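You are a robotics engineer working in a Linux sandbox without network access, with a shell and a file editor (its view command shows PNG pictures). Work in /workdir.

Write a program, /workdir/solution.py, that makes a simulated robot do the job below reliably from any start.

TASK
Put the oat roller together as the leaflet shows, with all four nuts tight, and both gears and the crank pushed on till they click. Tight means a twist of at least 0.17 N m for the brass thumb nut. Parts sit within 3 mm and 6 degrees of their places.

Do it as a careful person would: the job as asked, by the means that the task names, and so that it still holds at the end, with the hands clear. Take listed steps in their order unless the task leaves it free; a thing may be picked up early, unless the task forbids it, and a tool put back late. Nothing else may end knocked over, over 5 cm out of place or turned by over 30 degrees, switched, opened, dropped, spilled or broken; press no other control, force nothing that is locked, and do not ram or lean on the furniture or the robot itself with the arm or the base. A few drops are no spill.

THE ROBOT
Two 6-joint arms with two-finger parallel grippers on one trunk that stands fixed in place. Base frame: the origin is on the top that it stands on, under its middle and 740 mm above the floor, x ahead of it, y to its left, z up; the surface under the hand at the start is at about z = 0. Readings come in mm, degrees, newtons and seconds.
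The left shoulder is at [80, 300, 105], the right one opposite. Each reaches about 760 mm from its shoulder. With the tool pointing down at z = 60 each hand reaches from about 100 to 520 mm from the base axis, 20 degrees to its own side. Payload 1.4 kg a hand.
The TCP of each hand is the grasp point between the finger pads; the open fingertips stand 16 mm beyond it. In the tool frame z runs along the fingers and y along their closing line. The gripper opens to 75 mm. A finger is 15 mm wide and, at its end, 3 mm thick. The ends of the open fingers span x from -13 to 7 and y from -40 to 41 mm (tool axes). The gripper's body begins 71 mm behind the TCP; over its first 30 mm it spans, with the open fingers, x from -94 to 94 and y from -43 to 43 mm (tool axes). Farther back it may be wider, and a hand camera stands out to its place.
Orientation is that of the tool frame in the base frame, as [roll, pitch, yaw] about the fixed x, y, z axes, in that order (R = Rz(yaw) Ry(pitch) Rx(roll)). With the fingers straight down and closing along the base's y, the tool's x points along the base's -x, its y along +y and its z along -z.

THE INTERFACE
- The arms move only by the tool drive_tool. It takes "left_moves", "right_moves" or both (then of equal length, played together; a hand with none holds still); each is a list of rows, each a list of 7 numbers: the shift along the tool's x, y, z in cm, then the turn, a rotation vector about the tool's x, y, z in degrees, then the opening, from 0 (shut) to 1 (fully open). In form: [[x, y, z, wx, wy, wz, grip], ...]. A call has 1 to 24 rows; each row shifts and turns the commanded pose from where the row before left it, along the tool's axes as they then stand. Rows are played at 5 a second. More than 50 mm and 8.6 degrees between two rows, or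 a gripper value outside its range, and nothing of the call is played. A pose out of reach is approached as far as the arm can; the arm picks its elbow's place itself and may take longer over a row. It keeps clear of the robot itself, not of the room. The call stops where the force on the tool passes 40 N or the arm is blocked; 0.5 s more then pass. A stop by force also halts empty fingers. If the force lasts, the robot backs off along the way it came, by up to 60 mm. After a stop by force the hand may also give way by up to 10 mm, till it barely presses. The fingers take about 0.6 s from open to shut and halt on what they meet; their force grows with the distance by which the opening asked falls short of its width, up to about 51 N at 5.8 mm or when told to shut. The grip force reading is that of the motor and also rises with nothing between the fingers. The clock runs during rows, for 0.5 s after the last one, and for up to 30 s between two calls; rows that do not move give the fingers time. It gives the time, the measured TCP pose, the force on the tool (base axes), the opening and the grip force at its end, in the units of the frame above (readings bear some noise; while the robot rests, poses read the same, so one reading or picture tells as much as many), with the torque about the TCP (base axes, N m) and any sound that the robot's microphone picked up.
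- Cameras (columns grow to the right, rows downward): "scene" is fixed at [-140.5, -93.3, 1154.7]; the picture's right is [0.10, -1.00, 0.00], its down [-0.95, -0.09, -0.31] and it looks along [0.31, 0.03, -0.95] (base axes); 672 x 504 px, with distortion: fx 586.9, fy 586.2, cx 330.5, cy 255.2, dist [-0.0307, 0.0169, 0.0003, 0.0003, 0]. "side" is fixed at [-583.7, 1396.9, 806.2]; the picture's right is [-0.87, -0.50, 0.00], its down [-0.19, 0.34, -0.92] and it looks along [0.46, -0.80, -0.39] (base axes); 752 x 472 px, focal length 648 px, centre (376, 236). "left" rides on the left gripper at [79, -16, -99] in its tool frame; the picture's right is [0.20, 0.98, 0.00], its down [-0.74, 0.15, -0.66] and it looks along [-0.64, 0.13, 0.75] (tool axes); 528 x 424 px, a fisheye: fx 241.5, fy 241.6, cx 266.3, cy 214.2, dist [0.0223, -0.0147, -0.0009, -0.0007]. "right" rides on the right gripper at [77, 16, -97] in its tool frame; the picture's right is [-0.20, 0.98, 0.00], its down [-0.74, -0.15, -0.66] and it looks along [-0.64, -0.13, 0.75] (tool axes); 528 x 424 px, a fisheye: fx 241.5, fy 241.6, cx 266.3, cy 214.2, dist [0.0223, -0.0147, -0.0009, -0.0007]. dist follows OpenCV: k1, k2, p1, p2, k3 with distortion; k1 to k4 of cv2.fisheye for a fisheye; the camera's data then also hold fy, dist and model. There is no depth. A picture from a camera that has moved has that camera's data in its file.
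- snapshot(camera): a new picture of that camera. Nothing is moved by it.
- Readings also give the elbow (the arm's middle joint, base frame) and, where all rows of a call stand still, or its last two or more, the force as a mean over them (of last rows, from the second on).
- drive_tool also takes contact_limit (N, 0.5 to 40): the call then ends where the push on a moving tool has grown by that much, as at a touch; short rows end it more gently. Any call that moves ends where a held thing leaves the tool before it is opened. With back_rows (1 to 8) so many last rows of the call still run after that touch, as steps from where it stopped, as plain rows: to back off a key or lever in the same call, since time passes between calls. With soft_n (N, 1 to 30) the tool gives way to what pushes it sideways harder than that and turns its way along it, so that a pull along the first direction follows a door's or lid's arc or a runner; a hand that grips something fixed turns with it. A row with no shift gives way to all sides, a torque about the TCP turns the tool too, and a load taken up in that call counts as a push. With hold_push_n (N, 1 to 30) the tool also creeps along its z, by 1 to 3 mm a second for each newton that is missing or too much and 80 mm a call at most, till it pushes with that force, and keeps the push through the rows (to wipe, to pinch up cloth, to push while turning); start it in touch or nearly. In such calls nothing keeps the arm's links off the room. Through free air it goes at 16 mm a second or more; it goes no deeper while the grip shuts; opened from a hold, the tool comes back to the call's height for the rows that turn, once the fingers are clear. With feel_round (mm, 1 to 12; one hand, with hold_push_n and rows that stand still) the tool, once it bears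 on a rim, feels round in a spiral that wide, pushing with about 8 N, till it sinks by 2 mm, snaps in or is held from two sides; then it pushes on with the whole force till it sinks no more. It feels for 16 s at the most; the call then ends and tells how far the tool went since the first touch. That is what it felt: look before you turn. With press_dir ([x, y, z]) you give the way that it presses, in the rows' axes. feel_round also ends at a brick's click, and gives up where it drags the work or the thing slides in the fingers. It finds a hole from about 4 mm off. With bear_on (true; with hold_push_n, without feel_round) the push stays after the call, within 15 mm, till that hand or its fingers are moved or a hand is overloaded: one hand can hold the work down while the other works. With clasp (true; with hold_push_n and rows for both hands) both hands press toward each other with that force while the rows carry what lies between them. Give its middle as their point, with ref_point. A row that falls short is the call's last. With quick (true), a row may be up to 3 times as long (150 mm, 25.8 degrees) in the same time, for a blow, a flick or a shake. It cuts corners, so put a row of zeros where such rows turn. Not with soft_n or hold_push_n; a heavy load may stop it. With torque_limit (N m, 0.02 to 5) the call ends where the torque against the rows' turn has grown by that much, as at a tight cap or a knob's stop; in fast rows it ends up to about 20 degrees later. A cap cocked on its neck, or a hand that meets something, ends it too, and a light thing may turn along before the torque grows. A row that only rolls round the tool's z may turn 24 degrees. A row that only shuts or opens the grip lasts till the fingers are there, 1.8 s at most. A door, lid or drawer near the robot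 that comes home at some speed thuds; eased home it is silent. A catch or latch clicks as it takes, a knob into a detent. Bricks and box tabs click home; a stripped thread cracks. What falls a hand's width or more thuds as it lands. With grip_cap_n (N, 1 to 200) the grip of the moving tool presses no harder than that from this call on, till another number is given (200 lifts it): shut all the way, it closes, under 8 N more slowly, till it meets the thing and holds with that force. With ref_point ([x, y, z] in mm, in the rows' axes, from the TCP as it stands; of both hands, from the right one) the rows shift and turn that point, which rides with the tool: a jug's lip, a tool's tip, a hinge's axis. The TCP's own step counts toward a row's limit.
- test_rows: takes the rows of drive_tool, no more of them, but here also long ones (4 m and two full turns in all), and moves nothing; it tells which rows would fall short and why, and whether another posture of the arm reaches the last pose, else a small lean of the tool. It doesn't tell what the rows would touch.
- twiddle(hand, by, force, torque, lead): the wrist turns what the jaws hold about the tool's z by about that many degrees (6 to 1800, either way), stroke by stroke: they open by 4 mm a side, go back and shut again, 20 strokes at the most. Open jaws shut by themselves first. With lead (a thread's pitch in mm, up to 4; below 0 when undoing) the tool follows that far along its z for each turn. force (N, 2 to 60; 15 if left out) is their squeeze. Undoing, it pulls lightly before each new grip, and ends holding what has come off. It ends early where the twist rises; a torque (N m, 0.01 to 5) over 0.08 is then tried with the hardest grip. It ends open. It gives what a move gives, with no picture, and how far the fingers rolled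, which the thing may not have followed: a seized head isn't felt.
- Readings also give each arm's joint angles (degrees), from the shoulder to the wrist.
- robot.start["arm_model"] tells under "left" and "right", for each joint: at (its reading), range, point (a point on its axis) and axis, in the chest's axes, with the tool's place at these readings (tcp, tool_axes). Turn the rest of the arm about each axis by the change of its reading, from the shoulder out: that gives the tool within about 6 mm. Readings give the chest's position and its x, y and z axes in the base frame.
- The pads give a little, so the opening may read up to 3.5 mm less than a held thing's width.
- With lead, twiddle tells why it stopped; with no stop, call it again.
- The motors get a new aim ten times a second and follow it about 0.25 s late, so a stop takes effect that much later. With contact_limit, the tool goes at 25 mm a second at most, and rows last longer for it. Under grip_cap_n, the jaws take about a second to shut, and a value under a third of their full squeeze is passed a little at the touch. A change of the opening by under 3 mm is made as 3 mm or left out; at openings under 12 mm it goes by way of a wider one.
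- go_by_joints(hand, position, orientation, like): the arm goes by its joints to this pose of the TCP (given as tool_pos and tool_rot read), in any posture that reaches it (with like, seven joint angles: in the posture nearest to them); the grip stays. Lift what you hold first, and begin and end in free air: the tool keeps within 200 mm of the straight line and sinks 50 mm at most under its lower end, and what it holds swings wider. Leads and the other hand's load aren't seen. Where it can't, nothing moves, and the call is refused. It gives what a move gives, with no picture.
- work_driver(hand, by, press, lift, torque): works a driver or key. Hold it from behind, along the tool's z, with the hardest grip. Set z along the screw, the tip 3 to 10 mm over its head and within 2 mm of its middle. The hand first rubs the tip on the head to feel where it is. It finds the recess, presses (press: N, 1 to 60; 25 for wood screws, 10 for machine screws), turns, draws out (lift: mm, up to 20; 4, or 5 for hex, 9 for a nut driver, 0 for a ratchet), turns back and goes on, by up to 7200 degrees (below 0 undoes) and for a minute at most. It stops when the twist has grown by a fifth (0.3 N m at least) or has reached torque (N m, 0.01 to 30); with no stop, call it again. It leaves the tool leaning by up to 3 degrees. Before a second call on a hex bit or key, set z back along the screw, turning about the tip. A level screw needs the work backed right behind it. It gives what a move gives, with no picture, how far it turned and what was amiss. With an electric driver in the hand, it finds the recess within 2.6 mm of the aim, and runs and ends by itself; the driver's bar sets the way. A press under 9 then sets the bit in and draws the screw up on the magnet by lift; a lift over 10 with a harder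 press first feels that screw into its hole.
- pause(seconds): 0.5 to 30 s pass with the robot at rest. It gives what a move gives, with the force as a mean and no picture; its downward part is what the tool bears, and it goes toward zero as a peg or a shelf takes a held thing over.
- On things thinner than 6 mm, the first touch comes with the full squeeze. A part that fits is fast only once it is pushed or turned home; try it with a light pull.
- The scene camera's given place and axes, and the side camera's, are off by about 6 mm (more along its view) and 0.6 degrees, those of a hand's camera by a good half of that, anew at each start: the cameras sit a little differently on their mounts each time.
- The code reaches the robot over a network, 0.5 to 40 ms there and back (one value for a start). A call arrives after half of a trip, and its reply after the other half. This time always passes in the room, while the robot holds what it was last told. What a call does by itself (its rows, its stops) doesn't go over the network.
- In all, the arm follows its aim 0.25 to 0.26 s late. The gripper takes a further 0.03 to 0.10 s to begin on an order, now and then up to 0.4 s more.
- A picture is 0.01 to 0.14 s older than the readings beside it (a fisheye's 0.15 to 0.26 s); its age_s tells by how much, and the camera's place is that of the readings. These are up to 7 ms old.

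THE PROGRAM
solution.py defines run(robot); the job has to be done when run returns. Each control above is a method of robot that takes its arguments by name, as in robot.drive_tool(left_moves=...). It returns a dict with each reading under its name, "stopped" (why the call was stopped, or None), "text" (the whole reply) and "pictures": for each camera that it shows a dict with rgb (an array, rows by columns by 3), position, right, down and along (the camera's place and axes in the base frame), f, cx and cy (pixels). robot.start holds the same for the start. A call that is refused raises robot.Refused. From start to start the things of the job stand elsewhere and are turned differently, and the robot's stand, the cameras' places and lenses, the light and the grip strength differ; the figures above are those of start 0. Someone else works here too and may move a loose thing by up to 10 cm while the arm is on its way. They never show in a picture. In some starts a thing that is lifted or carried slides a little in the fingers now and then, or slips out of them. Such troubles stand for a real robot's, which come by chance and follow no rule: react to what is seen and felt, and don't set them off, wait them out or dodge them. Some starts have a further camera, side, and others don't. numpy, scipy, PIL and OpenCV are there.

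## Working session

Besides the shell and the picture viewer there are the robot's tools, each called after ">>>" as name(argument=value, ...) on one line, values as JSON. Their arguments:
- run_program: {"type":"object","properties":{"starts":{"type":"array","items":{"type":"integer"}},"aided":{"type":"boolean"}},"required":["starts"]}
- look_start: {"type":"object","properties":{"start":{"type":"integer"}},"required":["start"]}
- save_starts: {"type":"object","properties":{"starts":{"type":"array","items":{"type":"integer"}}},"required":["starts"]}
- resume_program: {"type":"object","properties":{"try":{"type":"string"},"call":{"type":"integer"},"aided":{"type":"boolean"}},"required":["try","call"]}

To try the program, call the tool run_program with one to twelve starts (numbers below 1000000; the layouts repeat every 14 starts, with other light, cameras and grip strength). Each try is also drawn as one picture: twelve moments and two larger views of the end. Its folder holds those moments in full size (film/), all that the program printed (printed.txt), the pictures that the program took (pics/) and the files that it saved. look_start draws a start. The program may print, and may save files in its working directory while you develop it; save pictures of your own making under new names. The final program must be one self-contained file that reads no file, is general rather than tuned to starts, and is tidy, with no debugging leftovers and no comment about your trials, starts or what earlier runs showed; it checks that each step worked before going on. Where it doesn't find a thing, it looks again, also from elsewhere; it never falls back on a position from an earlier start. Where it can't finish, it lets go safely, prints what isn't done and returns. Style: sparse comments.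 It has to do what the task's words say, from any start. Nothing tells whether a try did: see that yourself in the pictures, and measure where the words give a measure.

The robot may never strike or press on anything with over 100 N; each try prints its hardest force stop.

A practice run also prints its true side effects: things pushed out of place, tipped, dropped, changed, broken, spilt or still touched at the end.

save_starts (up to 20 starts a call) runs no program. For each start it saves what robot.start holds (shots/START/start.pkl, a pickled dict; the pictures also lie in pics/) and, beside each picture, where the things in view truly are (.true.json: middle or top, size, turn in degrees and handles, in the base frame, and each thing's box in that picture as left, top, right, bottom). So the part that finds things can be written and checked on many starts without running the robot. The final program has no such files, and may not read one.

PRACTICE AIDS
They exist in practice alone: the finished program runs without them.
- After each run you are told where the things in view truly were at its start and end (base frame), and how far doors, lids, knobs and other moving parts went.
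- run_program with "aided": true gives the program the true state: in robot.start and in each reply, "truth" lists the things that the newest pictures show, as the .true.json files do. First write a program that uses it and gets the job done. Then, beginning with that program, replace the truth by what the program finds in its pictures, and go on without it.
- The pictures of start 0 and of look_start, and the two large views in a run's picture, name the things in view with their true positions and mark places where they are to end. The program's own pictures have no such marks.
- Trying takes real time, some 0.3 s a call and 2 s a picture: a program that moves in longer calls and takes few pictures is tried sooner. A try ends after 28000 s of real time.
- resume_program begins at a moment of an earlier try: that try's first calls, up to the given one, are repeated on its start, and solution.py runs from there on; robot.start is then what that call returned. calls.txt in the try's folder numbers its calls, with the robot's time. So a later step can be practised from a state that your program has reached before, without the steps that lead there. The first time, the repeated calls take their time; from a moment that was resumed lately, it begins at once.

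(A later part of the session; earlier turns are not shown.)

```bash
cd /workdir; cat src/k_haul.py
```

```text
# ---------------------------------------------------------------- bringing the base to where it can be worked on

SWING = 170.0
XS, YS, YAWS = np.arange(-40, 810, 10.0), np.arange(-760, 770, 10.0), np.arange(0, 360, 6.0)
RELAY_COST = 1.5
AWKWARD = ('box', *CLICKING)


def spin(v, angle):
    c, s = np.cos(angle), np.sin(angle)
    return np.stack([c * v[..., 0] - s * v[..., 1], s * v[..., 0] + c * v[..., 1]], -1)


def trail(stud, step, pieces=4):
    """How the base (x, y, yaw in radians, from where it stood) swings behind a stud that is drawn along a step."""
    states, yaw = [], np.zeros(stud.shape[:-1])
    for k in range(pieces):
        lever = unit(spin(stud, yaw))
        yaw = yaw + (lever[..., 0] * step[..., 1] - lever[..., 1] * step[..., 0]) / pieces / SWING
        states.append(np.concatenate([stud + step * (k + 1) / pieces - spin(stud, yaw), yaw[..., None]], -1))
    return np.stack(states, -2)


STROKES = np.array([(stud, length * spin(unit(stud), np.radians(angle))) for stud in STUDS
                    for angle in range(-100, 101, 25) for length in (45, 80, 120)])
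TRAILS = trail(STROKES[:, 0], STROKES[:, 1])


def flat_pose(state):
    return moved(rz(np.degrees(state[..., 2])), state * [1, 1, 0])


def flat_state(T):
    return np.r_[T[:2, 3], np.radians(yaw_of(T))]


def onward(state, move):
    return np.concatenate([state[..., :2] + spin(move, state[..., 2]), state[..., 2:] + move[..., 2:]], -1)


def cell(state):
    return (np.round(np.degrees(state[..., 2]) / 6).astype(int) % len(YAWS),
            *(np.clip(np.round((state[..., k] - ticks[0]) / 10).astype(int), 0, len(ticks) - 1) for k, ticks in enumerate((XS, YS))))


def contacts(outlines, margin):
    """For each yaw and place of the base, one bit for each outline that it comes near."""
    ring = margin * spin(np.array([1.0, 0]), np.arange(8) * np.pi / 4)
    plate = (np.array(list(product((-85, 85), (-72, 72))))[:, None] + ring).reshape(-1, 2)
    bits = np.zeros((len(YAWS), len(XS), len(YS)), np.int32)
    for k, outline in enumerate(outlines):
        outline = outline[ConvexHull(outline[:, :2]).vertices, :2] - (XS[0], YS[0])
        for layer, yaw in zip(bits, np.radians(YAWS)):
            P = np.round(1.6 * (outline[:, None] + spin(plate, yaw)).reshape(-1, 2)[:, ::-1]).astype(np.int32)
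            layer |= cv2.fillConvexPoly(np.zeros_like(layer), cv2.convexHull(P), 1 << k, shift=4)
    return bits


def earlier(kind):
    return list(SEATS)[:list(SEATS).index(kind)]


def kit_of(kinds, T=np.eye(4)):
    return [(shape_of('base'), T)] + [(shape_of(kind), T @ seat.goal) for kind in kinds for seat in SEATS[kind]]


class Hauler(Mover):
    def seat_table(self, arm, kind):
        """The cost of seating a part, by the base's distance from an arm and its turn."""
        place, goals = SEATS[kind][0], SEATS[kind][0].goals(kind)[::2]
        kit = np.vstack([apply(T, shape.skin[0]) for shape, T in kit_of(earlier(kind))])
        kit = kit[np.linalg.norm(kit - apply(place.goal, shape_of(kind).middle), axis=1) < 140]
        bases = np.array([shift(*arm.chain.foot[:2]) @ shift(r) for r in range(180, 661, 20)])[:, None] @ rz(np.arange(0, 360, 10.0))
        table, there = np.full(bases.shape[:2], 9.0), SimpleNamespace(push=place.push, out=bases[..., :3, :3] @ place.out, turns=place.turns)
        for grip, goal in product(grips_for(*self.world.of(kind)), goals):
            G, hand = goal @ grip.tool, hand_shape(round(grip.opening(2)), arm.chain.sign)
            path = place.paths(G)
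            if G[2, 2] < -0.15 and all(hand_room(hand, T, kit) > 2 for T in path):
                cost = grip.cost + 0.6 * G[2, 1] ** 2 + strain(arm, bases[..., None, :, :] @ path[[0, 3, 4]]).max(-1)
                np.minimum(table, cost + place_costs(arm, there, goal, bases @ G), out=table)
        return table + 0.3 * beyond(table, 0, 3) ** 2 + 0.3 * maximum_filter(table, 3, mode=('nearest', 'wrap'))

    def awkwardness(self):
        """For each yaw and place of the base, what it would cost to put the kit together there."""
        yaw, P, parts = np.radians(YAWS)[:, None, None], np.dstack(np.meshgrid(XS, YS, indexing='ij')), np.inf
        for arm in self.arms:
            d, r = P - arm.chain.foot[:2], reach_of(arm, P)
            turned = np.degrees(yaw - np.arctan2(d[..., 1], d[..., 0])) % 360
            at = np.clip(np.round((r - 180) / 20).astype(int), 0, 24), np.round(turned / 10).astype(int) % 36
            tables = [self.seat_table(arm, kind) for kind in AWKWARD]
            parts = np.minimum(parts, np.float32([table[at] + beyond(r, 320, 470) / 30 for table in tables]))
        cost = 0.6 * parts.sum(0)
        cost += (beyond(np.min([reach_of(arm, P) for arm in self.arms], 0), 0, 440) / 25) ** 2
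        cost += (beyond(np.linalg.norm(P, axis=-1), 255, np.inf) / 25) ** 2
        tall = floor_map(apply(self.world.of('leaflet')[0].pose, shape_of('leaflet').skin[0]), [(*a.chain.foot[:2], 52) for a in self.arms])
        for ahead, room in ((0, 175), (150, 110), (220, 110)):
            cost += np.minimum((beyond(tall(P + spin(np.array([ahead, 0]), yaw)), room, np.inf) / 20) ** 2, 9)
        for thing in self.loose():
            cost += 0.6 * np.all([(reach_of(arm, thing.middle) > 640) | (reach_of(arm, P) > 520) for arm in self.arms], 0)
            arm = min(self.arms, key=lambda a: reach_of(a, thing.middle))
            if reach_of(arm, thing.middle) > 560 or thing.kind in ROLLERS:
                lane = floor_map(np.linspace(arm.chain.foot, thing.middle, 200))
                cost += np.minimum((beyond(lane(P), 150, np.inf) / 40) ** 2, 3) * (reach_of(arm, thing.middle) > 480)
        for corner, side in product(product((-85, 85), (-72, 72)), self.table):
            cost[P @ side[:2] + spin(np.array(corner), yaw) @ side[:2] + side[2] > 25] = np.inf
        return cost

    def hindrance(self, state):
        """How much harder than is usual the awkward parts would be to fit, with the base at a state."""
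        T, skip, total = flat_pose(state), [self.base] + self.loose(), 0
        for kind in ('black roller', *AWKWARD):
            rooms, grips = [Room(arm, skip, kit_of(earlier(kind), T), True, -1.0) for arm in self.arms], grips_for(*self.world.of(kind))
            costs = sorted(way.cost for room in rooms for way in place_choices(room, kind, SEATS[kind][0].on(T), grips).some(4))
            total += beyond(np.mean((costs + [9, 7])[:2]), 0, 4.5 if kind in CLICKING else 3)
            log('HINDRANCE', kind, state * [1, 1, 57.3], np.round(costs[:3], 1))  #D
        return total

    def settled_route(self, awkward, stuck, barred):
        """A route for the base whose end has been tried out in detail; what is learnt goes into `awkward`."""
        for _ in range(12):
            route = self.base_route(awkward, stuck, barred)
            end = route[1][-1]
            if self.tried_ends[cell(end)]:
                break
            extra, turn = self.hindrance(end), (YAWS - np.degrees(end[2]) + 180) % 360 - 180
            apart = np.sqrt((turn[:, None, None] / 14) ** 2 + ((XS[:, None] - end[0]) / 45) ** 2 + ((YS - end[1]) / 45) ** 2)
            awkward += extra * np.exp(-apart ** 2)
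            self.tried_ends |= apart < 0.3
            if extra < 0.6:
                break
        return route

    def base_route(self, awkward, stuck, barred):
        """The cheapest strokes for the base, the states that it passes, and the things that must make way."""
        free = [t for t in self.loose() if t.kind not in ROLLERS and t not in stuck and min(reach_of(a, t.middle) for a in self.arms) < 640]
        fixed = [t.outline for t in self.world.known if t not in free and t is not self.base]
        fixed += [*np.split(FOOT_PLATES, 2), np.array(list(product((-100, 45), (-45, 45))))]
        blocked = (contacts(fixed, 8) > 0) | (awkward == np.inf)
        touched, crowded = (contacts([t.outline for t in free], margin) for margin in (6, 26))
        finish = awkward + 1.5 * (contacts(fixed, 26) > 0)
        hope = np.where(blocked, np.inf, finish).astype(np.float32)
        for _, (axis, step) in product(range(36), enumerate((0.13, 0.07, 0.07))):
            np.minimum(hope, np.minimum(np.roll(hope, 1, axis), np.roll(hope, -1, axis)) + np.float32(step), out=hope)
        start = flat_state(self.base.pose)
        states, cost, bits, strokes = start[None], np.zeros(1), np.zeros(1, np.int32), np.zeros((1, 0), int)
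        best = np.inf, [], 0
        for depth in range(12):
            last = bits | crowded[cell(states)] * bool(depth)
            total = cost + RELAY_COST * np.bitwise_count(last) + np.minimum(finish[cell(states)], 1e4)
            if total.min() < best[0]:
                best = total.min(), strokes[total.argmin()], last[total.argmin()]
            passed = onward(states[:, None, None], TRAILS)
            ends = [states[:, None, :2] + spin(v, states[:, None, 2]) for v in (STROKES[:, 0], STROKES.sum(1))]
            effort = np.min([sum((beyond(reach_of(arm, end), 230, 520) / 70) ** 2 for end in ends) for arm in self.arms], 0)
            allowed = (effort < 9) & ~blocked[cell(passed)].any(-1)
            if not depth:
                allowed[0, barred] = False
            i, k = np.nonzero(allowed)
            states, cost, strokes = passed[i, k, -1], cost[i] + 1 + effort[i, k], np.c_[strokes[i], k]
            bits = bits[i] | np.bitwise_or.reduce(touched[cell(passed[i, k])], -1)
            order = np.argsort(cost + RELAY_COST * np.bitwise_count(bits) + hope[cell(states)])
            order = order[np.sort(np.unique(np.ravel_multi_index([c[order] // 2 for c in cell(states)], hope.shape), return_index=True)[1])][:2500]
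            states, cost, bits, strokes = states[order], cost[order], bits[order], strokes[order]
            if not len(order) or cost.min() + hope.min() > best[0]:
                break
        passed = [start]
        for k in best[1]:
            passed += list(onward(passed[-1], TRAILS[k]))
        log('ROUTE', round(best[0], 1), list(best[1]), 'from', start * [1, 1, 57.3], 'to', passed[-1] * [1, 1, 57.3], round(finish[cell(passed[-1])], 1), round(hope.min(), 1), [t.kind for k, t in enumerate(free) if best[2] >> k & 1])  #D
        return list(best[1]), passed, [t for k, t in enumerate(free) if best[2] >> k & 1]

    def reserve(self, states):
        end = flat_pose(states[-1])
        self.reserved = [(*apply(flat_pose(state), (x, y, 0))[:2], 52) for state in states for x, y in product((-52, 0, 52), (-38, 38))]
        self.reserved += [(*apply(end, (x, 0, 0))[:2], r) for x, r in ((0, 135), (130, 55), (190, 55))]

    def haul_ways(self, stroke):
        base, (stud, step) = self.base, STROKES[stroke]
        grips = [g for g in grips_of('base') if np.allclose(g.centre[:2], stud)]
        force, ways = base.pose[:3, :3] @ np.r_[3.5 * unit(step), 10], []
        for arm in self.arms:
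            ends = []
            for T in (base.pose, base.pose @ flat_pose(TRAILS[stroke, -1])):
                room, G = Room(arm, (base,), [(base.shape, T)], True), T @ np.array([g.tool for g in grips])[:, None]
                stretched = beyond(arm.joints_for(G, False)[0][..., 2], 72, np.inf) / 6
                ends.append(Choices(room, grips, pick_paths(G), (6, 4), wrench(arm, G, force) + stretched))
            ways += cheapest(*ends)
        return by_cost(ways)

    def haul(self, stroke, way):
        """Takes most of the base's weight at one stud and draws it along the table; True if it followed."""
        base, arm, (stud, step) = self.base, way.arm, STROKES[stroke]
        self.grasp(base, way)
        arm.fingers(0)
        if not 1.5 < arm.opening < 8:
            raise Trouble('the grip on a stud failed')
        B, point, tool = base.pose, apply(inv(arm.hold.tool), arm.hold.centre), inv(base.pose) @ arm.pose
        start, push = apply(arm.pose, point), (point, B[:3, :3] @ np.r_[5 * unit(step), 19])
        way_points = moved(B @ flat_pose(TRAILS[stroke]) @ tool, 4 * UP)
        if arm.line(moved(B @ tool, 4 * UP), 3, trust=0, push=push):
            log('lift', arm.opening, apply(arm.pose, point) - start, arm.force, arm.torque, round(gap(arm.pose, B @ tool)[1], 1))  #D
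            arm.follow(arm.joints_for(way_points)[0], 2 if reach_of(arm, start) > 540 else 7, trust=0, push=push)
        log('hauled', arm.opening, apply(arm.pose, point) - apply(way_points[-1], point), arm.force, arm.torque, round(gap(arm.pose, way_points[-1])[1], 1), arm.stopped)  #D
        T = B @ flat_pose(trail(stud, ((apply(arm.pose, point) - start) @ B[:3, :3])[:2])[-1])
        self.world.put(base, T, None, spread((0.05, 0.05, 2 + np.linalg.norm(step) / 20), (2, 2, 0.1)), shift(*stud))
        arm.line(T @ tool, 3, trust=0)
        arm.fingers(arm.hold.opening(way.spare))
        arm.resync()
        arm.retreat(42)
        self.sight(arm, base)
        log('after', flat_state(T) * [1, 1, 57.3], flat_state(base.pose) * [1, 1, 57.3], base.match, 'planned', flat_state(B @ flat_pose(TRAILS[stroke, -1])) * [1, 1, 57.3], 'stud', stud, 'step', step)  #D
        return np.linalg.norm(apply(base.pose, arm.hold.centre) - start) > 14

    def bring_base(self):
        awkward, stuck, barred, hauls = self.awkwardness(), [], [], 0
        self.tried_ends = np.zeros(awkward.shape, bool)
        for _ in range(36):
            in_the_way = []
            try:
                self.review()
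                strokes, states, in_the_way = self.settled_route(awkward, stuck, barred)
                if not strokes or hauls > 13:
                    break
                self.reserve(states)
                if in_the_way:
                    in_the_way.sort(key=lambda t: np.linalg.norm(t.middle - self.base.middle))
                    self.put_aside(in_the_way[0])
                    continue
                barred.append(strokes[0])
                for way in self.haul_ways(strokes[0])[:1]:
                    barred, hauls = [] if self.haul(strokes[0], way) else barred, hauls + 1
            except Trouble as trouble:
                stuck += [t for t in in_the_way[:1] if not t.lost]
                self.recover(trouble)
        self.reserve([flat_state(self.base.pose)])

    def recover(self, trouble):
        """Frees the hands after a step went wrong."""
        log('TROUBLE', repr(trouble), traceback.format_exc() if not isinstance(trouble, Trouble) else '')  #D
        print('Trying again:', trouble)
        if self.tried:
            self.tried.cost, self.tried = self.tried.cost + 0.8, None
        for arm in self.arms:
            arm.resync()
            if arm.held:
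                self.put_back(arm)
            elif arm.pose[2, 3] < 230:
                if arm.grip < arm.opening - 1:
                    arm.fingers(arm.opening + 10)
                arm.retreat(30)

    def put_back(self, arm):
        thing, place = arm.held, arm.place
        if place and place.left(thing.pose) < place.entry + 8 and gap(place.at(place.left(thing.pose)), thing.pose)[0] < 12:
            arm.line(place.at(place.entry + 16 - place.left(thing.pose), arm.pose), 4, trust=0)
        self.check_hold(arm, 2)
        way = held_way(arm, inv(moved(thing.stood, overhang(arm, thing.stood) * UP) @ inv(thing.rel)) @ thing.stood)
        if place_choices(Room(arm, alone=True, slack=2.5), thing.kind, Place(thing.stood), [way.grip]).some(1):
            return self.set_down(arm, thing.stood)
        found = self.best_stop(thing, [way])
        if not found:
            raise Trouble('there is no room for the %s' % thing.kind)
        self.set_down(arm, found[1])
```

```bash
cd /workdir; cat src/g_plan.py
```

```text
# ---------------------------------------------------------------- keeping clear

def beads(a, b, radius, count):
    return np.c_[np.linspace(a, b, count), np.full(count, radius)]


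LINK_BALLS = ((1, beads((0, 0, 130), (0, 0, 225), 38, 3)), (2, beads((0, 0, 0), (-50, 0, 10), 52, 2)),
              (2, beads((-60, 0, 50), (-60, 0, 245), 38, 6)), (3, beads((0, 0, 0), (0, 0, 74), 42, 3)),
              (3, beads((-55, 0, 74), (-55, 0, 74), 42, 1)))
FIXED_BALLS = np.vstack([beads((0, 0, 5), (0, 0, 25), 48, 2), beads((0, 0, 65), (0, 0, 65), 38, 1),
                         beads((0, 0, 75), (-165, 0, 600), 28, 22), beads((-70, 0, 560), (-110, 0, 780), 80, 4)]
                        + [beads((60, y, 10), (75, y, 110), 52, 4) for y in (-300, 300)])
PARKED = (-28, 70, 84, 90, 0)
FOOT_PLATES = np.array([(x, s * y, 4) for s in (-1, 1) for x in range(22, 103, 8) for y in range(200, 401, 8)], float)


def arm_balls(arm, q, hand=True):
    """Centres (..., n, 3) and radii (n) of the spheres round an arm and what it holds."""
    F = arm.links(q, False)
    sets = [(F[k], balls) for k, balls in LINK_BALLS]
    if hand:
        tool = F[5] @ shift(*TCP_FROM_WRIST)
        sets.append((tool, hand_shape(5 * int(np.ceil(arm.grip / 5)), arm.chain.sign).balls))
        sets += [(tool @ t.rel, t.shape.balls) for t in arm.world.things if t.parent is arm]
    return np.concatenate([apply(T, b[:, :3]) for T, b in sets], -2), np.concatenate([b[:, 3] for _, b in sets])


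def hand_room(shape, T, P):
    """The least room (mm) between the hand at T and the table or some points; its body counts as nearer than its fingers."""
    P, heights = apply(inv(T), P), apply(T, shape.hull)[:, 2] - 4 * (shape.hull[:, 2] < -20)
    return (shape.depth(P[shape.near(P, 14)]) - 4 * (np.arange(len(shape.solids)) >= 6)).min(initial=min(heights.min(), 12))


class Room:
    """Everything that one arm must keep clear of. `extra` holds (shape, pose) pairs that are not there yet."""

    def __init__(self, arm, skip=(), extra=(), alone=False, slack=0.0):
        self.arm, self.slack, world = arm, slack, arm.world
        solids = [(t.shape, t.pose) for t in world.things if t not in skip and not t.lost and t.parent is not arm]
        P = np.vstack([FOOT_PLATES] + [apply(T, shape.skin[0]) for shape, T in solids + list(extra)])
        P = P[P[:, 2] > 2]
        self.points = P[np.argsort(P[:, 1])]
        self.columns, self.tree = self.points.T.copy(), cKDTree(self.points, balanced_tree=False)
        others = [] if alone else [np.column_stack(arm_balls(h, h.q)) for h in world.hands if h is not arm]
        self.balls = np.vstack([FIXED_BALLS] + [b + [0, 0, 0, 24] for b in others])
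        self.wall = next((inv(t.pose)[0] for t in world.of('leaflet') if not t.lost), np.zeros(4))

    def wall_gaps(self, P):
        """How far points are from the wall behind the leaflet, and from what stands out of it higher up."""
        return np.interp(P[..., 2], (200, 340), (218, 150)) - P @ self.wall[:3] - self.wall[3]

    def ball_gaps(self, q):
        return self.gaps_round(*arm_balls(self.arm, q))

    def gaps_round(self, C, r):
        d = np.minimum(C[..., 2], self.wall_gaps(C))
        for group, reach in ((r > 25, 75), (r <= 25, 45)):
            d[..., group] = np.minimum(d[..., group], self.tree.query(C[..., group, :], distance_upper_bound=reach)[0])
        flat = C.reshape(-1, 3)
        near = self.balls[cKDTree(flat, balanced_tree=False).query(self.balls[:, :3], distance_upper_bound=160)[0] < self.balls[:, 3] + r.max() + 20]
        if len(near):
            d = np.minimum(d, (cdist(flat, near[:, :3]) - near[:, 3]).min(1).reshape(d.shape))
        for k in range(4):
            d[..., 13:] = np.minimum(d[..., 13:], np.linalg.norm(C[..., 13:, :] - C[..., k, None, :], axis=-1) - r[k] - 8)
        return np.minimum(d - r, 20)

    def hand_gap(self, T, opening):
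        shape = hand_shape(round(opening), self.arm.chain.sign)
        corners = apply(T, shape.hull)
        low, high = corners.min(0) - 14, corners.max(0) + 14
        x, _, z = strip = self.columns[:, slice(*np.searchsorted(self.columns[1], (low[1], high[1])))]
        return min(hand_room(shape, T, strip.T[(x > low[0]) & (x < high[0]) & (z > low[2])]), self.wall_gaps(corners).min())

    def crowding(self, poses, opening):
        """A cost for passing through these tool poses; infinite if something is in the way."""
        room, least = 12.0, 1 - self.slack
        for T in poses:
            room = min(room, self.hand_gap(T, opening))
            if room < least:
                return np.inf
        C, r = arm_balls(self.arm, self.arm.joints_for(poses, False)[0], False)
        room, covers = min(room, self.gaps_round(C, r).min()), hand_shape(round(opening), self.arm.chain.sign).balls
        from_own_foot, foot = 35.0, self.arm.chain.foot
        for T, links in zip(poses, C):
            balls = np.vstack([self.balls, np.c_[links[:4], r[:4]]])
            gaps = (cdist(balls[:, :3], apply(T, covers[:, :3])) - balls[:, 3:] - covers[:, 3]).min(1)
            room = min(room, gaps.min())
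            from_own_foot = gaps[:len(FIXED_BALLS)][FIXED_BALLS[:, 1] * foot[1] > 0].min(initial=from_own_foot)
        if room < least:
            return np.inf
        C, r = np.vstack([C[-1], apply(poses[-1], covers[:, :3])]), np.r_[r, covers[:, 3]]
        from_other_foot = (np.linalg.norm(C[:, :2] - foot[:2] * (1, -1), axis=1) - r).min()
        return 4 / (max(room, 1) + 1) - 0.3 + max(1 - room, 0) + max(100 - from_other_foot, 0) / 20 + (35 - from_own_foot) / 12

    def best(self, paths, costs, opening, patience=60):
        """Of some paths (n, k, 4, 4) of the tool, the cheapest one that can be followed: (cost, index)."""
        costs = costs + strain(self.arm, paths, self.slack).max(1)
        found = (np.inf, None)
        for i in np.argsort(costs)[:patience]:
            if costs[i] >= found[0] - 0.1:
                break
            cost = costs[i] + self.crowding(paths[i], opening)
            if cost < found[0]:
                found = (cost, i)
        return found

    def raised(self, q, lift, pull):
        """The posture q with the wrist lifted and drawn toward a middle distance."""
        foot = self.arm.chain.foot
        w = self.arm.chain.frames(q)[3][:3, 3] - foot
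        r = w[0] * np.cos(np.radians(q[0])) + w[1] * np.sin(np.radians(self.arm.chain.sign * q[0])) - 20
        w = np.array([max(r + pull * (210 - r), 40), w[2] + lift])
        d, fore = np.clip(np.linalg.norm(w), 150, 505), np.hypot(*FORE)
        elbow = np.arccos((d * d - UPPER ** 2 - fore ** 2) / (2 * UPPER * fore))
        shoulder = np.degrees(np.arctan2(*w) - np.arctan2(fore * np.sin(elbow), UPPER + fore * np.cos(elbow)))
        elbow = np.degrees(elbow) + STRAIGHT
        return np.clip([q[0], shoulder, elbow, q[1:4].sum() - shoulder - elbow, q[4], q[5]], Q_LOW + 4, Q_HIGH - 4)

    def route(self, a, b):
        """Joint waypoints from a to b that keep clear, or None."""
        ends = self.ball_gaps(np.array([a, b]))
        places = arm_balls(self.arm, np.array([a, b]))[0]

        def shortfall(Q, margin):
            C, r = arm_balls(self.arm, Q)
            need = [gaps - 2 + 0.2 * np.maximum(np.linalg.norm(C - c, axis=-1) - 45, 0) for gaps, c in zip(ends, places)]
            return np.max(np.minimum(np.minimum(*need), margin) - self.gaps_round(C, r))

        def clear(p, q, margin):
            key = frozenset((p.tobytes(), q.tobytes())), margin
            if key not in tried:
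                Q = np.linspace(p, q, int(span(p, q) / 14) + 2)
                tried[key] = all(shortfall(part, margin) <= 0 for part in (Q[2::5], Q) if len(part))
            return tried[key]

        def span(p, q):
            return np.abs(p - q) @ [6.5, 6, 5, 3.5, 2.5, 1.8]

        def length(way):
            return sum(map(span, way, way[1:]))

        def exits(q, margin):
            T = self.arm.chain.forward(q)
            asides = [T @ shift(z=-50)] + [moved(T, rz(a)[:3, :3] @ (45, 0, 15)) for a in range(0, 360, 45)]
            steps = [[q, p] for p, room in zip(*self.arm.chain.inverse(np.array(asides))) if room > 2]
            found = []
            for way in [[q]] + steps:
                if len(found) < 10 and clear(q, way[-1], margin):
                    lifted = [self.raised(way[-1], lift, pull) for lift in (40, 90, 150, 230) for pull in (0, 0.35, 1)]
                    found += [way] + [way + [p] for p in lifted if clear(way[-1], p, margin)]
            folded = (way + [np.r_[way[-1][0], PARKED]] for way in found)
            return found + list(islice((way for way in folded if clear(*way[-2:], margin)), 1))

        def explore(trees, margin, count):
            for k in range(count):
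                own, other = trees[k % 2], trees[1 - k % 2]
                way, size = own[-1 - int(rng.random() ** 2 * len(own))], rng.random() ** 2
                q = way[-1] + size * (rng.random(6) * (other[0][0] - way[-1]) + rng.normal(size=6) * [20, 8, 8, 30, 30, 30])
                q = self.raised(q, size * rng.uniform(0, 150), size * rng.random())
                if clear(way[-1], q, margin):
                    own.append(way + [q])
                    for mate in sorted(other, key=lambda w: span(w[-1], q))[:2]:
                        if clear(q, mate[-1], margin):
                            return (way + [q] + mate[::-1])[::1 - 2 * (k % 2)]
            return None

        def shortened(way, margin):
            if len(way) < 3:
                return way
            reach = next(k for k in range(len(way) - 1, 0, -1) if k == 1 or clear(way[0], way[k], margin))
            return way[:1] + shortened(way[reach:], margin)

        tried, rng = {}, self.arm.world.rng
        for margin, count in ((16, 250), (6, 1500)):
            if clear(a, b, margin):
                return np.array([a, b])
            trees = exits(a, margin), exits(b, margin)
            ways = sorted((p + q[::-1] for p, q in product(*trees)), key=length)
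            if all(trees):
                ways = ways[:60] + ways[60::3] + [trees[0][-1] + trees[1][-1][::-1]]
                way = next((way for way in ways if all(clear(p, q, margin) for p, q in zip(way, way[1:]))), None)
                way = way or explore(trees, margin, count)
                if way:
                    return np.array(shortened(way, margin))
        return None


def strain(arm, poses, slack=0.0):
    """A cost for tool poses near the joints' limits or near postures that the arm refused; infinite beyond the limits."""
    Q, margin = arm.joints_for(poses, False)
    refusals = sum(np.abs(Q - q).max(-1) < 12 for q in arm.refused)
    return np.where(margin > 3 - slack, 8 / np.maximum(margin, 2.5) + 4 * np.minimum(refusals, 1), np.inf)


# ---------------------------------------------------------------- ways to hold things

class Grip:
    def __init__(self, tool, centre, width, cost):
        self.tool, self.centre, self.width, self.cost = tool, np.array(centre, float), width, cost

    def opening(self, spare):
        return max(self.width + 2 * spare, 13)


def grips(centre, closing, width, leans, depth, cost=0.0, flips=(0, 180)):
    """Grips from above (along the thing's -z), the contact `depth` beyond the TCP."""
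    anchor = pose(np.array([np.cross(closing, (0, 0, -1)), closing, (0, 0, -1)]).T, centre)
    return [Grip(anchor @ rz(flip) @ ry(lean) @ shift(z=-depth), centre, width, cost + (lean / 55) ** 2)
            for flip in flips for lean in leans]


X, Y, Z = np.eye(3)
PINCHES = {'frame': [((x, 0, z), Y, 21) for x in (-2, 2) for z in (80, 81.5, 83)],
           'bar': [((0, 0, 18.5), Y, 4.8), ((0, -14, 4.9), Z, 9.8), ((0, 14, 4.9), Z, 9.8)],
           'nut': [((0, 0, 5.5), X, 23.5), ((0, 0, 9.5), X, 23.5)], 'white gear': [((0, 0, 6), X, 35)], 'brass gear': [((0, 0, 6), X, 27.5)],
           'box': [((0, 0, 20), X, 58), ((0, 0, 20), Z, 40)] + [((0, -70.5, 22), ry(a)[:3, 0], 18.8) for a in range(0, 180, 30)],
           'crank': [((42, 0, -55), Y, 22), ((42, 0, -55), Z, 22)],
           'hopper': [((0, 0, 14), Y, 41.2), ((52.5, 0, 71), X, 3), ((52.5, 30, 71), X, 3), ((0, 44.5, 71), Y, 3), ((36, 44.5, 71), Y, 3)]}


def all_round(centre, closing, width):
    """Grips from every side, for a thing that has toppled."""
    ahead = unit(np.cross(closing, (0.3, 0.5, 0.8)))
    anchor = pose(np.array([np.cross(closing, ahead), closing, ahead]).T, centre)
    return [Grip(anchor @ rz(flip) @ ry(lean) @ shift(z=-11.5), centre, width, 0.5 + max(centre[2] - 80, 0) / 2) for flip in (0, 180) for lean in range(0, 360, 8)]


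@lru_cache(None)
def grips_of(kind, toppled=False):
    leans = (-55, -47, -40, -30, -15, 0, 15, 30, 45)
    out = [grip for pinch in PINCHES[kind] for grip in all_round(*pinch)] if toppled else []
    if kind == 'frame':
        for y, z in ((-38, 68), (-26, 66), (0, 71), (26, 66), (38, 68)):
            out += grips((0, y, z), X, 15.8, leans, 7.5, abs(y) / 30)
    elif kind == 'box':
        out += grips((0, -70.5, 22), X, 18.8, leans, 7) + grips((0, -74.5, 23), X, 18.8, leans, 9, 0.5)
        for a in (-1, 1):
            out += grips((a * 26.8, 0, 35.5), X, 4.4, leans, 11.5, 0.6)
            for x, flip in ((-1.8, 0), (1.8, 180)):
                out += grips((x, a * 56.2, 36.5), Y, 4.4, (-20,), 12, 1.0, (flip,))
    elif kind in ROLLERS:
        for x, (depth, cost) in product((-8, 0, 8), ((8, 0), (12.5, 0.6))):
            out += grips((x, 0, 0), Y, 31, leans, depth, cost + abs(x) / 30)
        out += grips((0, 0, 12), X, 60, (-15, 0, 15), 12, 0.8) + grips((0, 0, 13.5), X, 60, (-45, -38, -28, 28), 13.5, 1.0)
    elif kind == 'bar':
        for az in range(0, 180, 15):
            out += grips((0, 0, 16.5), rz(az)[:3, 0], 4.8, (-15, 0, 15), 11.8, 0, (0,))
            out += grips((0, 0, 18), rz(az)[:3, 0], 4.8, (-45, -38, -28, 28), 13, 0.2, (0,))
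    elif kind == 'nut':
        out += grips((0, 0, 9.5), X, 23.5, leans[3:-1], 10, 0, (0,)) + grips((0, 0, 11), X, 23.5, leans, 13, 0.3, (0,))
    elif kind in ROUND:
        width = 35 if kind == 'white gear' else 27.5
        out += grips((0, 0, 7.5), X, width, leans[3:-1], 12, 0, (0,)) + grips((0, 0, 9), X, width, leans, 13.5, 0.3, (0,))
    elif kind == 'crank':
        lying = [grips((14, -z, 0), X, 6, leans, 10, z / 50) for z in (24, 32)] + [grips((40, -55, 0), Y, 22, leans, 9, 1)]
        for g, side in product(sum(lying, []), (90, -90)):
            turned = rx(90) if side > 0 else rx(90) @ ry(180) @ shift(-2 * g.centre[0])
            out.append(Grip(turned @ g.tool, apply(turned, g.centre), g.width, g.cost))
    elif kind == 'hopper':
        for k in (-20, 0, 20):
            out += grips((k, 44.5, 71.5), Y, 3, leans, 11.5, abs(k) / 30) + grips((52.5, k, 71.5), X, 3, leans, 11.5, 0.2 + abs(k) / 30)
    elif kind == 'lid':
        for az in range(0, 180, 15):
            out += grips((0, 0, 24), rz(az)[:3, 0], 25, leans, 8, 0, (0,))
    elif kind == 'base':
        for at, az in product(STUDS, range(0, 360, 30)):
            out += grips((*at, 100), rz(az)[:3, 0], 5.8, (-60, -45, -30, -15, 0), 2, 0, (0,))
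    own = shape_of(kind).skin[0]

    def clear(grip, opening, margin):
        return hand_shape(round(opening)).clears(apply(inv(grip.tool), own), margin)

    return [g for g in out if clear(g, g.width + 1.6, 0.1) and (clear(g, g.opening(6), 1) or clear(g, g.opening(3), 1))]


def grips_for(thing):
    """The grips that can be taken on a thing as it lies."""
    return [g for g in grips_of(thing.kind) if (thing.pose @ symmetries(thing.kind) @ g.tool)[:, 2, 2].min() < -0.25]


def over_table(kind, T, grip):
    """Whether a grip on a thing at T keeps the hand off the table."""
    hand = hand_shape(round(grip.opening(3)), 1.0).hull
    return (apply(T @ symmetries(kind) @ grip.tool, hand)[..., 2] - 4 * (hand[:, 2] < -20)).min(1).max() > 1


@lru_cache(None)
def symmetries(kind):
    if kind in ROLLERS:
        return rx(np.arange(0, 360, 10.0))
    return rz(np.arange(0, 360, 15.0 if kind in ROUND else 180.0 if kind in ('bar', 'hopper', 'lid') else 360.0))
```

```bash
cd /workdir; cat src/j_move.py
```

```text
# ---------------------------------------------------------------- rearranging things on the table

def floor_map(points, discs=()):
    """A function that tells how far places on the table are from some points, from discs (x, y, r) and from the trunk."""
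    corner, free = np.array(EVERYWHERE[0]), np.ones((525, 350), np.uint8)
    cells = np.clip((points[:, :2] - corner) / 4 + 0.5, 0, (349, 524)).astype(int)
    free[cells[:, 1], cells[:, 0]] = 0
    for x, y, r in [(0, 0, 50), (-60, 0, 50), *discs]:
        cv2.circle(free, (round((x - corner[0]) / 4), round((y - corner[1]) / 4)), round(r / 4), 0, -1)
    distance = 4 * cv2.distanceTransform(free, cv2.DIST_L2, 5)
    return lambda P: lookup(distance, (P[..., :2] - corner) / 4)


def beyond(value, low, high):
    return np.maximum(np.maximum(low - value, value - high), 0)


def reach_of(arm, P):
    return np.linalg.norm(P[..., :2] - arm.chain.foot[:2], axis=-1)


def finger_spots(thing, outward):
    """Where a fingertip may draw a thing in: hooked over its far top edge, or pressed on its top."""
    P = apply(thing.pose, thing.shape.skin[0])
    centre = P.mean(0)
    P = P[np.abs((P - centre) @ np.cross(UP, outward)) < 5]
    along, top = (P - centre) @ outward, P[:, 2].max()
    spots = [(along[P[:, 2] > top - 2.5].max() + 6, top - 1.6)]
    spots += [(s, P[np.abs(along - s) < 3, 2].max()) for s in (0, -8, -24, -40) if np.any(np.abs(along - s) < 3)]
    return [np.r_[(centre + s * outward)[:2], z] for s, z in spots]


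def uprightness(kind, T):
    return 1.0 if kind not in TUMBLES else max(T[2, :3] @ guise.rest[2, :3] for guise in guises(kind))


def has_toppled(thing):
    return thing.on_table and uprightness(thing.kind, thing.pose) < 0.9


def leanings(guise):
    """A rest, and poses tipped from it by so little that a thing let go there falls into it."""
    P, centre, found = apply(guise.rest, guise.shape.hull), apply(guise.rest, guise.shape.centre), [guise.rest]
    for (share, height), side in product(((0.3, 2.5), (0.55, 2.5), (0.55, 6)), rz(np.arange(0, 90 if len(guise.yaws) == 1 else 360, 90.0))):
        limit = np.degrees(np.arctan2(((P[P[:, 2] < 0.5] - centre) @ side[:3, 0]).max(), centre[2]))
        T = side @ ry(share * limit) @ inv(side) @ guise.rest
        T = moved(T, (height - apply(T, guise.shape.hull)[:, 2].min()) * UP)
        found += [T] * int(limit > 15 and apply(T, guise.shape.centre)[2] < centre[2] + 15 + height)
    return found


def held_way(arm, rel):
    return SimpleNamespace(arm=arm, grip=Grip(inv(rel), arm.hold.centre, arm.hold.width, 0), cost=0)


class Mover(Hands):
    def pick_ways(self, thing, skip=(), grips=None):
        grips = grips or grips_of(thing.kind, has_toppled(thing))
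        return by_cost(way for arm in self.arms for way in pick_choices(Room(arm, skip, alone=True), thing.kind, thing.pose, grips).some(8))

    def place_ways(self, thing, places, skip=()):
        rooms = [Room(arm, (thing, *skip), alone=True) for arm in self.arms]
        return by_cost(way for room, place in product(rooms, places)
                       for way in place_choices(room, thing.kind, place, grips_for(thing)).some(max(3, 8 // len(places))))

    def carry_ways(self, things, places, skip=(), extra=()):
        """Ways to take one of some like things straight to one of the places."""
        kind, ways = things[0].kind, []
        for arm in self.arms:
            room = Room(arm, skip, alone=True)
            ends = [place_choices(Room(arm, skip, extra, True), kind, place, grips_of(kind)) for place in places]
            for thing in things:
                first = pick_choices(room, kind, thing.pose, grips_of(kind))
                for k, second in enumerate(ends):
                    for way in cheapest(first, second):
                        way.thing, way.place = thing, k
                        ways.append(way)
        return by_cost(ways)

    def inside_table(self, P):
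        """How far places lie within the part of the table that things stood on."""
        return -(P[:, :2] @ self.table[:, :2].T + self.table[:, 2]).max(1)

    def stops(self, thing, zone, lying):
        """Clear places for a thing that is to lie in some way, and what each costs."""
        space = floor_map(Room(self.arms[0], (thing,), alone=True).points, [*self.reserved, *zone])
        spots = np.array(list(product(range(-20, 660, 24), range(-720, 721, 24), [0])), float)
        spots = spots[(self.inside_table(spots) > 0.5 * thing.shape.radius) & (space(spots) > 20)]
        spins = rz(np.arange(0, 360 / len(symmetries(thing.kind)) if abs(lying[2, 2]) > 0.9 and thing.kind not in ROLLERS else 360, 20.0))
        lying = moved(lying, -apply(lying, thing.shape.middle) * [1, 1, 0])
        stops = (moved(np.tile(np.eye(4), (len(spots), 1, 1)), spots)[:, None] @ spins @ lying).reshape(-1, 4, 4)
        room = (space(apply(stops, thing.shape.balls[:, :3])) - thing.shape.balls[:, 3]).min(1)
        stops, room = (x[room > (22 if thing.kind in ROLLERS else 10)] for x in (stops, room))
        awkward = [np.minimum(beyond(reach_of(arm, stops[:, :3, 3]), 230, 500) / 100, 1.5) for arm in self.arms]
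        by_trunk = beyond(np.linalg.norm(stops[:, :2, 3] + (30, 0), axis=1), 200, np.inf) / 50
        return stops, 25 / np.minimum(room, 60) + np.min(awkward, 0) + 0.4 * np.max(awkward, 0) + by_trunk

    def best_stop(self, thing, givers, takers=(), zone=(), rest=None):
        """A place where one of the giving ways can leave a thing for one of the taking ways: (giver, pose), or None."""
        kind, legs = thing.kind, [leg for leg in (givers, takers) if leg]
        if rest is None:
            rest = shift(z=15.5) if kind in ROLLERS else thing.pose if thing.parent is None and thing.on_table else thing.stood
        stops, cost = self.stops(thing, zone, rest)
        poses = stops[:, None] @ symmetries(kind)[::3 if kind in ROUND else 36 if kind in ROLLERS else 1]

        def bound(way):
            G = poses @ way.grip.tool
            level = slant(G.reshape(-1, 1, 4, 4)).reshape(G.shape[:2])
            return (level + np.maximum(strain(way.arm, G), strain(way.arm, G @ shift(z=-42)))).min(1)

        def exact(leg, way, T):
            if leg is givers:
                return place_choices(rooms[way.arm], kind, Place(T), [way.grip]).exact(0)[0]
            return pick_choices(Room(way.arm, (thing,), [(thing.shape, T)], True), kind, T, [way.grip]).exact(0)[0]

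        rooms = {arm: Room(arm, (thing,), alone=True) for arm in self.arms}
        tables, best = [np.array([way.cost + bound(way) for way in leg]) for leg in legs] if len(stops) else [], (np.inf, None)
        for tries in range(200 if tables else 0):
            total = cost + sum(table.min(0) for table in tables)
            s = total.argmin()
            if total[s] + 0.3 + tries / 20 >= best[0]:
                break
            near, found = np.linalg.norm(stops[:, :2, 3] - stops[s, :2, 3], axis=1) < 40, cost[s]
            chosen = [table[:, s].argmin() for table in tables]
            for leg, table, i in zip(legs, tables, chosen):
                true = leg[i].cost + exact(leg, leg[i], stops[s])
                table[i, near] += np.clip(true - table[i, s], 0, 1.5)
                found += true
            cost[s] += 1
            if found < best[0]:
                best = found, (givers[chosen[0]], stops[s])
        return best[1]

    def relay(self, thing, givers, takers=(), zone=(), rest=None):
        found = self.best_stop(thing, givers, takers, zone, rest)
        log('RELAY', thing.kind, np.round(thing.middle), len(givers), len(takers), found and np.round(found[1][:2, 3]))  #D
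        if found:
            self.pick(thing, found[0])
            self.set_down(found[0].arm, found[1])
        return bool(found)

    def put_aside(self, thing, zone=(), busy=()):
        if not self.relay(thing, self.lay_hold(thing, busy), (), zone):
            raise Trouble('there is no room for the %s' % thing.kind)

    def let_swing(self, arm):
        """Lifts a heavy thing that is held by its edge until it hangs free, and sees how far it has swung."""
        thing, held = arm.held, inv(arm.hold.tool)
        axes = pose(arm.hold.tool[:3, :3], arm.hold.centre - (0, 0, 3))
        arm.follow([Room(arm).raised(arm.target, 70, 0)], 5)
        guesses = held @ axes @ ry(np.arange(-130, 131, 10.0)) @ inv(axes)
        lowest = apply(arm.pose @ guesses, thing.shape.centre)[:, 2].argmin()
        guesses = guesses[max(min(lowest - 1, 13), 0):max(lowest + 1, 13) + 1]
        self.world.try_starts(arm, View(arm.picture()), thing, guesses, spread((1.5, 5, 1.5), (2.5, 0.3, 2.5)), axes)
        arm.hold.match = thing.match or 0
        log('swung', np.round(twist_of(inv(arm.hold.tool) @ inv(thing.rel)) * [57.3, 57.3, 57.3, 1, 1, 1], 1), np.round(-thing.pose[2, :3], 2))  #D

    def right(self, thing):
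        """Turns a toppled thing one side nearer to upright, or else lays it where that can be done; False if neither can."""
        kind, plan, wanted = thing.kind, None, []
        better = [guise for guise in guises(kind) + fallen_guises(kind) if uprightness(kind, guise.rest) > uprightness(kind, thing.pose) + 0.3]
        rests = [T for guise in sorted(better, key=lambda g: -uprightness(kind, g.rest)) for T in leanings(guise)]
        at_hand = [g for g in grips_of(kind, True) if over_table(kind, thing.pose, g)]
        for rest in rests:
            grips = [g for g in at_hand if over_table(kind, rest, g)]
            givers, wanted = self.pick_ways(thing, (), grips) if grips else [], wanted + [g for g in grips if g not in wanted]
            plan = self.best_stop(thing, givers, rest=rest) if givers else None
            if plan:
                break
        log('RIGHT', kind, np.round(thing.middle), np.round(-thing.pose[2, :3], 2), len(at_hand), len(wanted), plan and np.round(-plan[1][2, :3], 2))  #D
        takers = [SimpleNamespace(arm=arm, grip=grip, cost=k / 20) for arm in self.arms for k, grip in enumerate(wanted[:24])]
        plan = plan or self.best_stop(thing, self.lay_hold(thing), takers)
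        if not plan:
            return False
        (way, stop), arm = plan, plan[0].arm
        self.pick(thing, way)
        if kind == 'frame':
            self.let_swing(arm)
        if gap(inv(arm.hold.tool), thing.rel)[1] > 4:
            plans = (self.best_stop(thing, [held_way(arm, thing.rel)], rest=rest) for rest in rests)
            stop = next(filter(None, plans), plan)[1]
        thing.dropped = True
        self.set_down(arm, stop)
        return True

    def make_way(self, plan, busy):
        """Puts aside the loose thing that is most in the way of a plan; False if the plan fails even without them all."""
        others = [t for t in self.loose() if t not in busy]
        ways = plan(others) if others and len(busy) < 4 else []
        if not ways:
            return False
        zone = ways[0].zone

        def distance(thing):
            balls = placed(thing.pose, thing.shape.balls)
            return (cdist(balls[:, :3], zone[:, :3]) - balls[:, 3:] - zone[:, 3]).min()

        blocker = min(others, key=distance)
        log('MAKE WAY', blocker.kind, distance(blocker), [t.kind for t in busy])  #D
        self.put_aside(blocker, zone[zone[:, 2] - zone[:, 3] < 2 * blocker.middle[2] + 10][:, [0, 1, 3]], busy)
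        return True

    def lay_hold(self, thing, busy=(), grips=None):
        """Ways to pick a thing up, once others are out of the way and it has been drawn within reach."""
        busy, failed = (*busy, thing), 0
        for _ in range(12):
            ways = self.pick_ways(thing, (), grips)
            if ways:
                return ways
            if not self.make_way(lambda skip: self.pick_ways(thing, skip, grips), busy):
                ways = self.draw_ways(thing)
                if ways:
                    failed += not self.draw(thing, ways[failed // 2 % len(ways)], min(5 + 2.5 * failed, 10))
                elif not self.make_way(lambda skip: self.draw_ways(thing, skip), busy):
                    break
        raise Trouble('the %s cannot be reached' % thing.kind)

    def draw_ways(self, thing, skip=()):
        """For each spot of a far thing, the best way to draw it nearer with a fingertip."""
        arm = min(self.arms, key=lambda a: reach_of(a, thing.middle))
        room, balls = Room(arm, (thing, *skip), alone=True), placed(thing.pose, thing.shape.balls)
        space, radial = floor_map(room.points), unit((thing.middle - arm.chain.foot) * [1, 1, 0])
        skin, wanted = apply(thing.pose, thing.shape.skin[0][::3]), np.clip(reach_of(arm, thing.middle) - 615, 35, 70)
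        found = {}
        for angle, length in product((0, 15, -15, 30, -30, 45, -45), (wanted, 30) if reach_of(arm, thing.middle) > 560 and thing.on_table else ()):
            outward = apply(rz(angle), radial)
            steps = np.outer(np.linspace(0, -length, 5), outward)
            gaps = space(skin + steps[:, None]).min(1)
            if gaps[1:].min() < min(gaps[0], 8):
                continue
            for k, spot in enumerate(finger_spots(thing, outward)):
                own = k / 2 + (angle / 30) ** 2 + (wanted - length) / 25 + 10 / min(gaps[-1] + 3, 30)
                if k in found and found[k].cost < own + 1:
                    continue
                G = touches(spot, UP, radial, (-12, 0, 12), range(34, 76, 3), 13)
                G = G[apply(G, hand_shape(13, arm.chain.sign).hull)[..., 2].min(-1) > 3]
                paths = np.stack([moved(G, 2.5 * UP), moved(G, 16 * UP), moved(G, 2.5 * UP + steps[-1])], 1)
                for way in Choices(room, [Grip(np.eye(4), spot, 0, own)], paths[None], (0,)).some(1) if len(G) else []:
                    way.step, way.swept = steps[-1], np.vstack([balls + [*step, 0] for step in steps])
                    found[k] = min(way, found.get(k, way), key=lambda w: w.cost)
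        return by_cost(found.values())

    def draw(self, thing, way, force):
        """Draws a thing along the table with a fingertip; True if it followed."""
        arm, G = way.arm, moved(way.path[0], -2.5 * UP)
        point, start, offset = apply(inv(G), way.grip.centre), thing.middle, moved(G, -thing.middle)
        log('DRAW', thing.kind, np.round(thing.middle), round(reach_of(arm, thing.middle)), np.round(G[:3, :3].T, 2).tolist(), way.grip.centre - start, way.step, round(way.cost, 1), force)  #D
        self.go(arm, arm.joints_for(moved(G, 28 * UP + 40 * unit(way.step)))[0], 13)
        self.world.loosen(thing, spread((0, 0, thing.turn_shows), (1, 1, 0)), flat_axes(thing))
        self.sight(arm, thing)
        arm.line(moved(offset, thing.middle + 16 * UP + 12 * unit(way.step)))
        self.sight(arm, thing)
        G, start, push = moved(offset, thing.middle), thing.middle, (point, -force * UP)
        arm.line(moved(G, 5 * UP), 5)
        log('over', apply(arm.pose, point) - apply(G, point), arm.force, arm.q, arm.stopped)  #D
        arm.line(G, 3, trust=0, push=push)
        log('pressed', apply(arm.pose, point) - apply(G, point), arm.force, arm.stopped)  #D
        arm.line(moved(G, way.step), 8, trust=0, push=push)
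        log('drawn', apply(arm.pose, point) - apply(G, point), arm.force, arm.stopped)  #D
        arm.line(moved(G, way.step + 25 * UP), 8, trust=0)
        view, T = View(arm.picture()), thing.pose
        for share in (0.9, 0.5, 0):
            self.world.put_on_table(thing, moved(T, share * way.step), 8, 10)
            arm.look(view)
            if (thing.match or 0) > 0.45:
                log('after', thing.middle - start, thing.match)  #D
                return np.linalg.norm(thing.middle - start) > 12
        self.refind(thing)
        return np.linalg.norm(thing.middle - start) > 12
```

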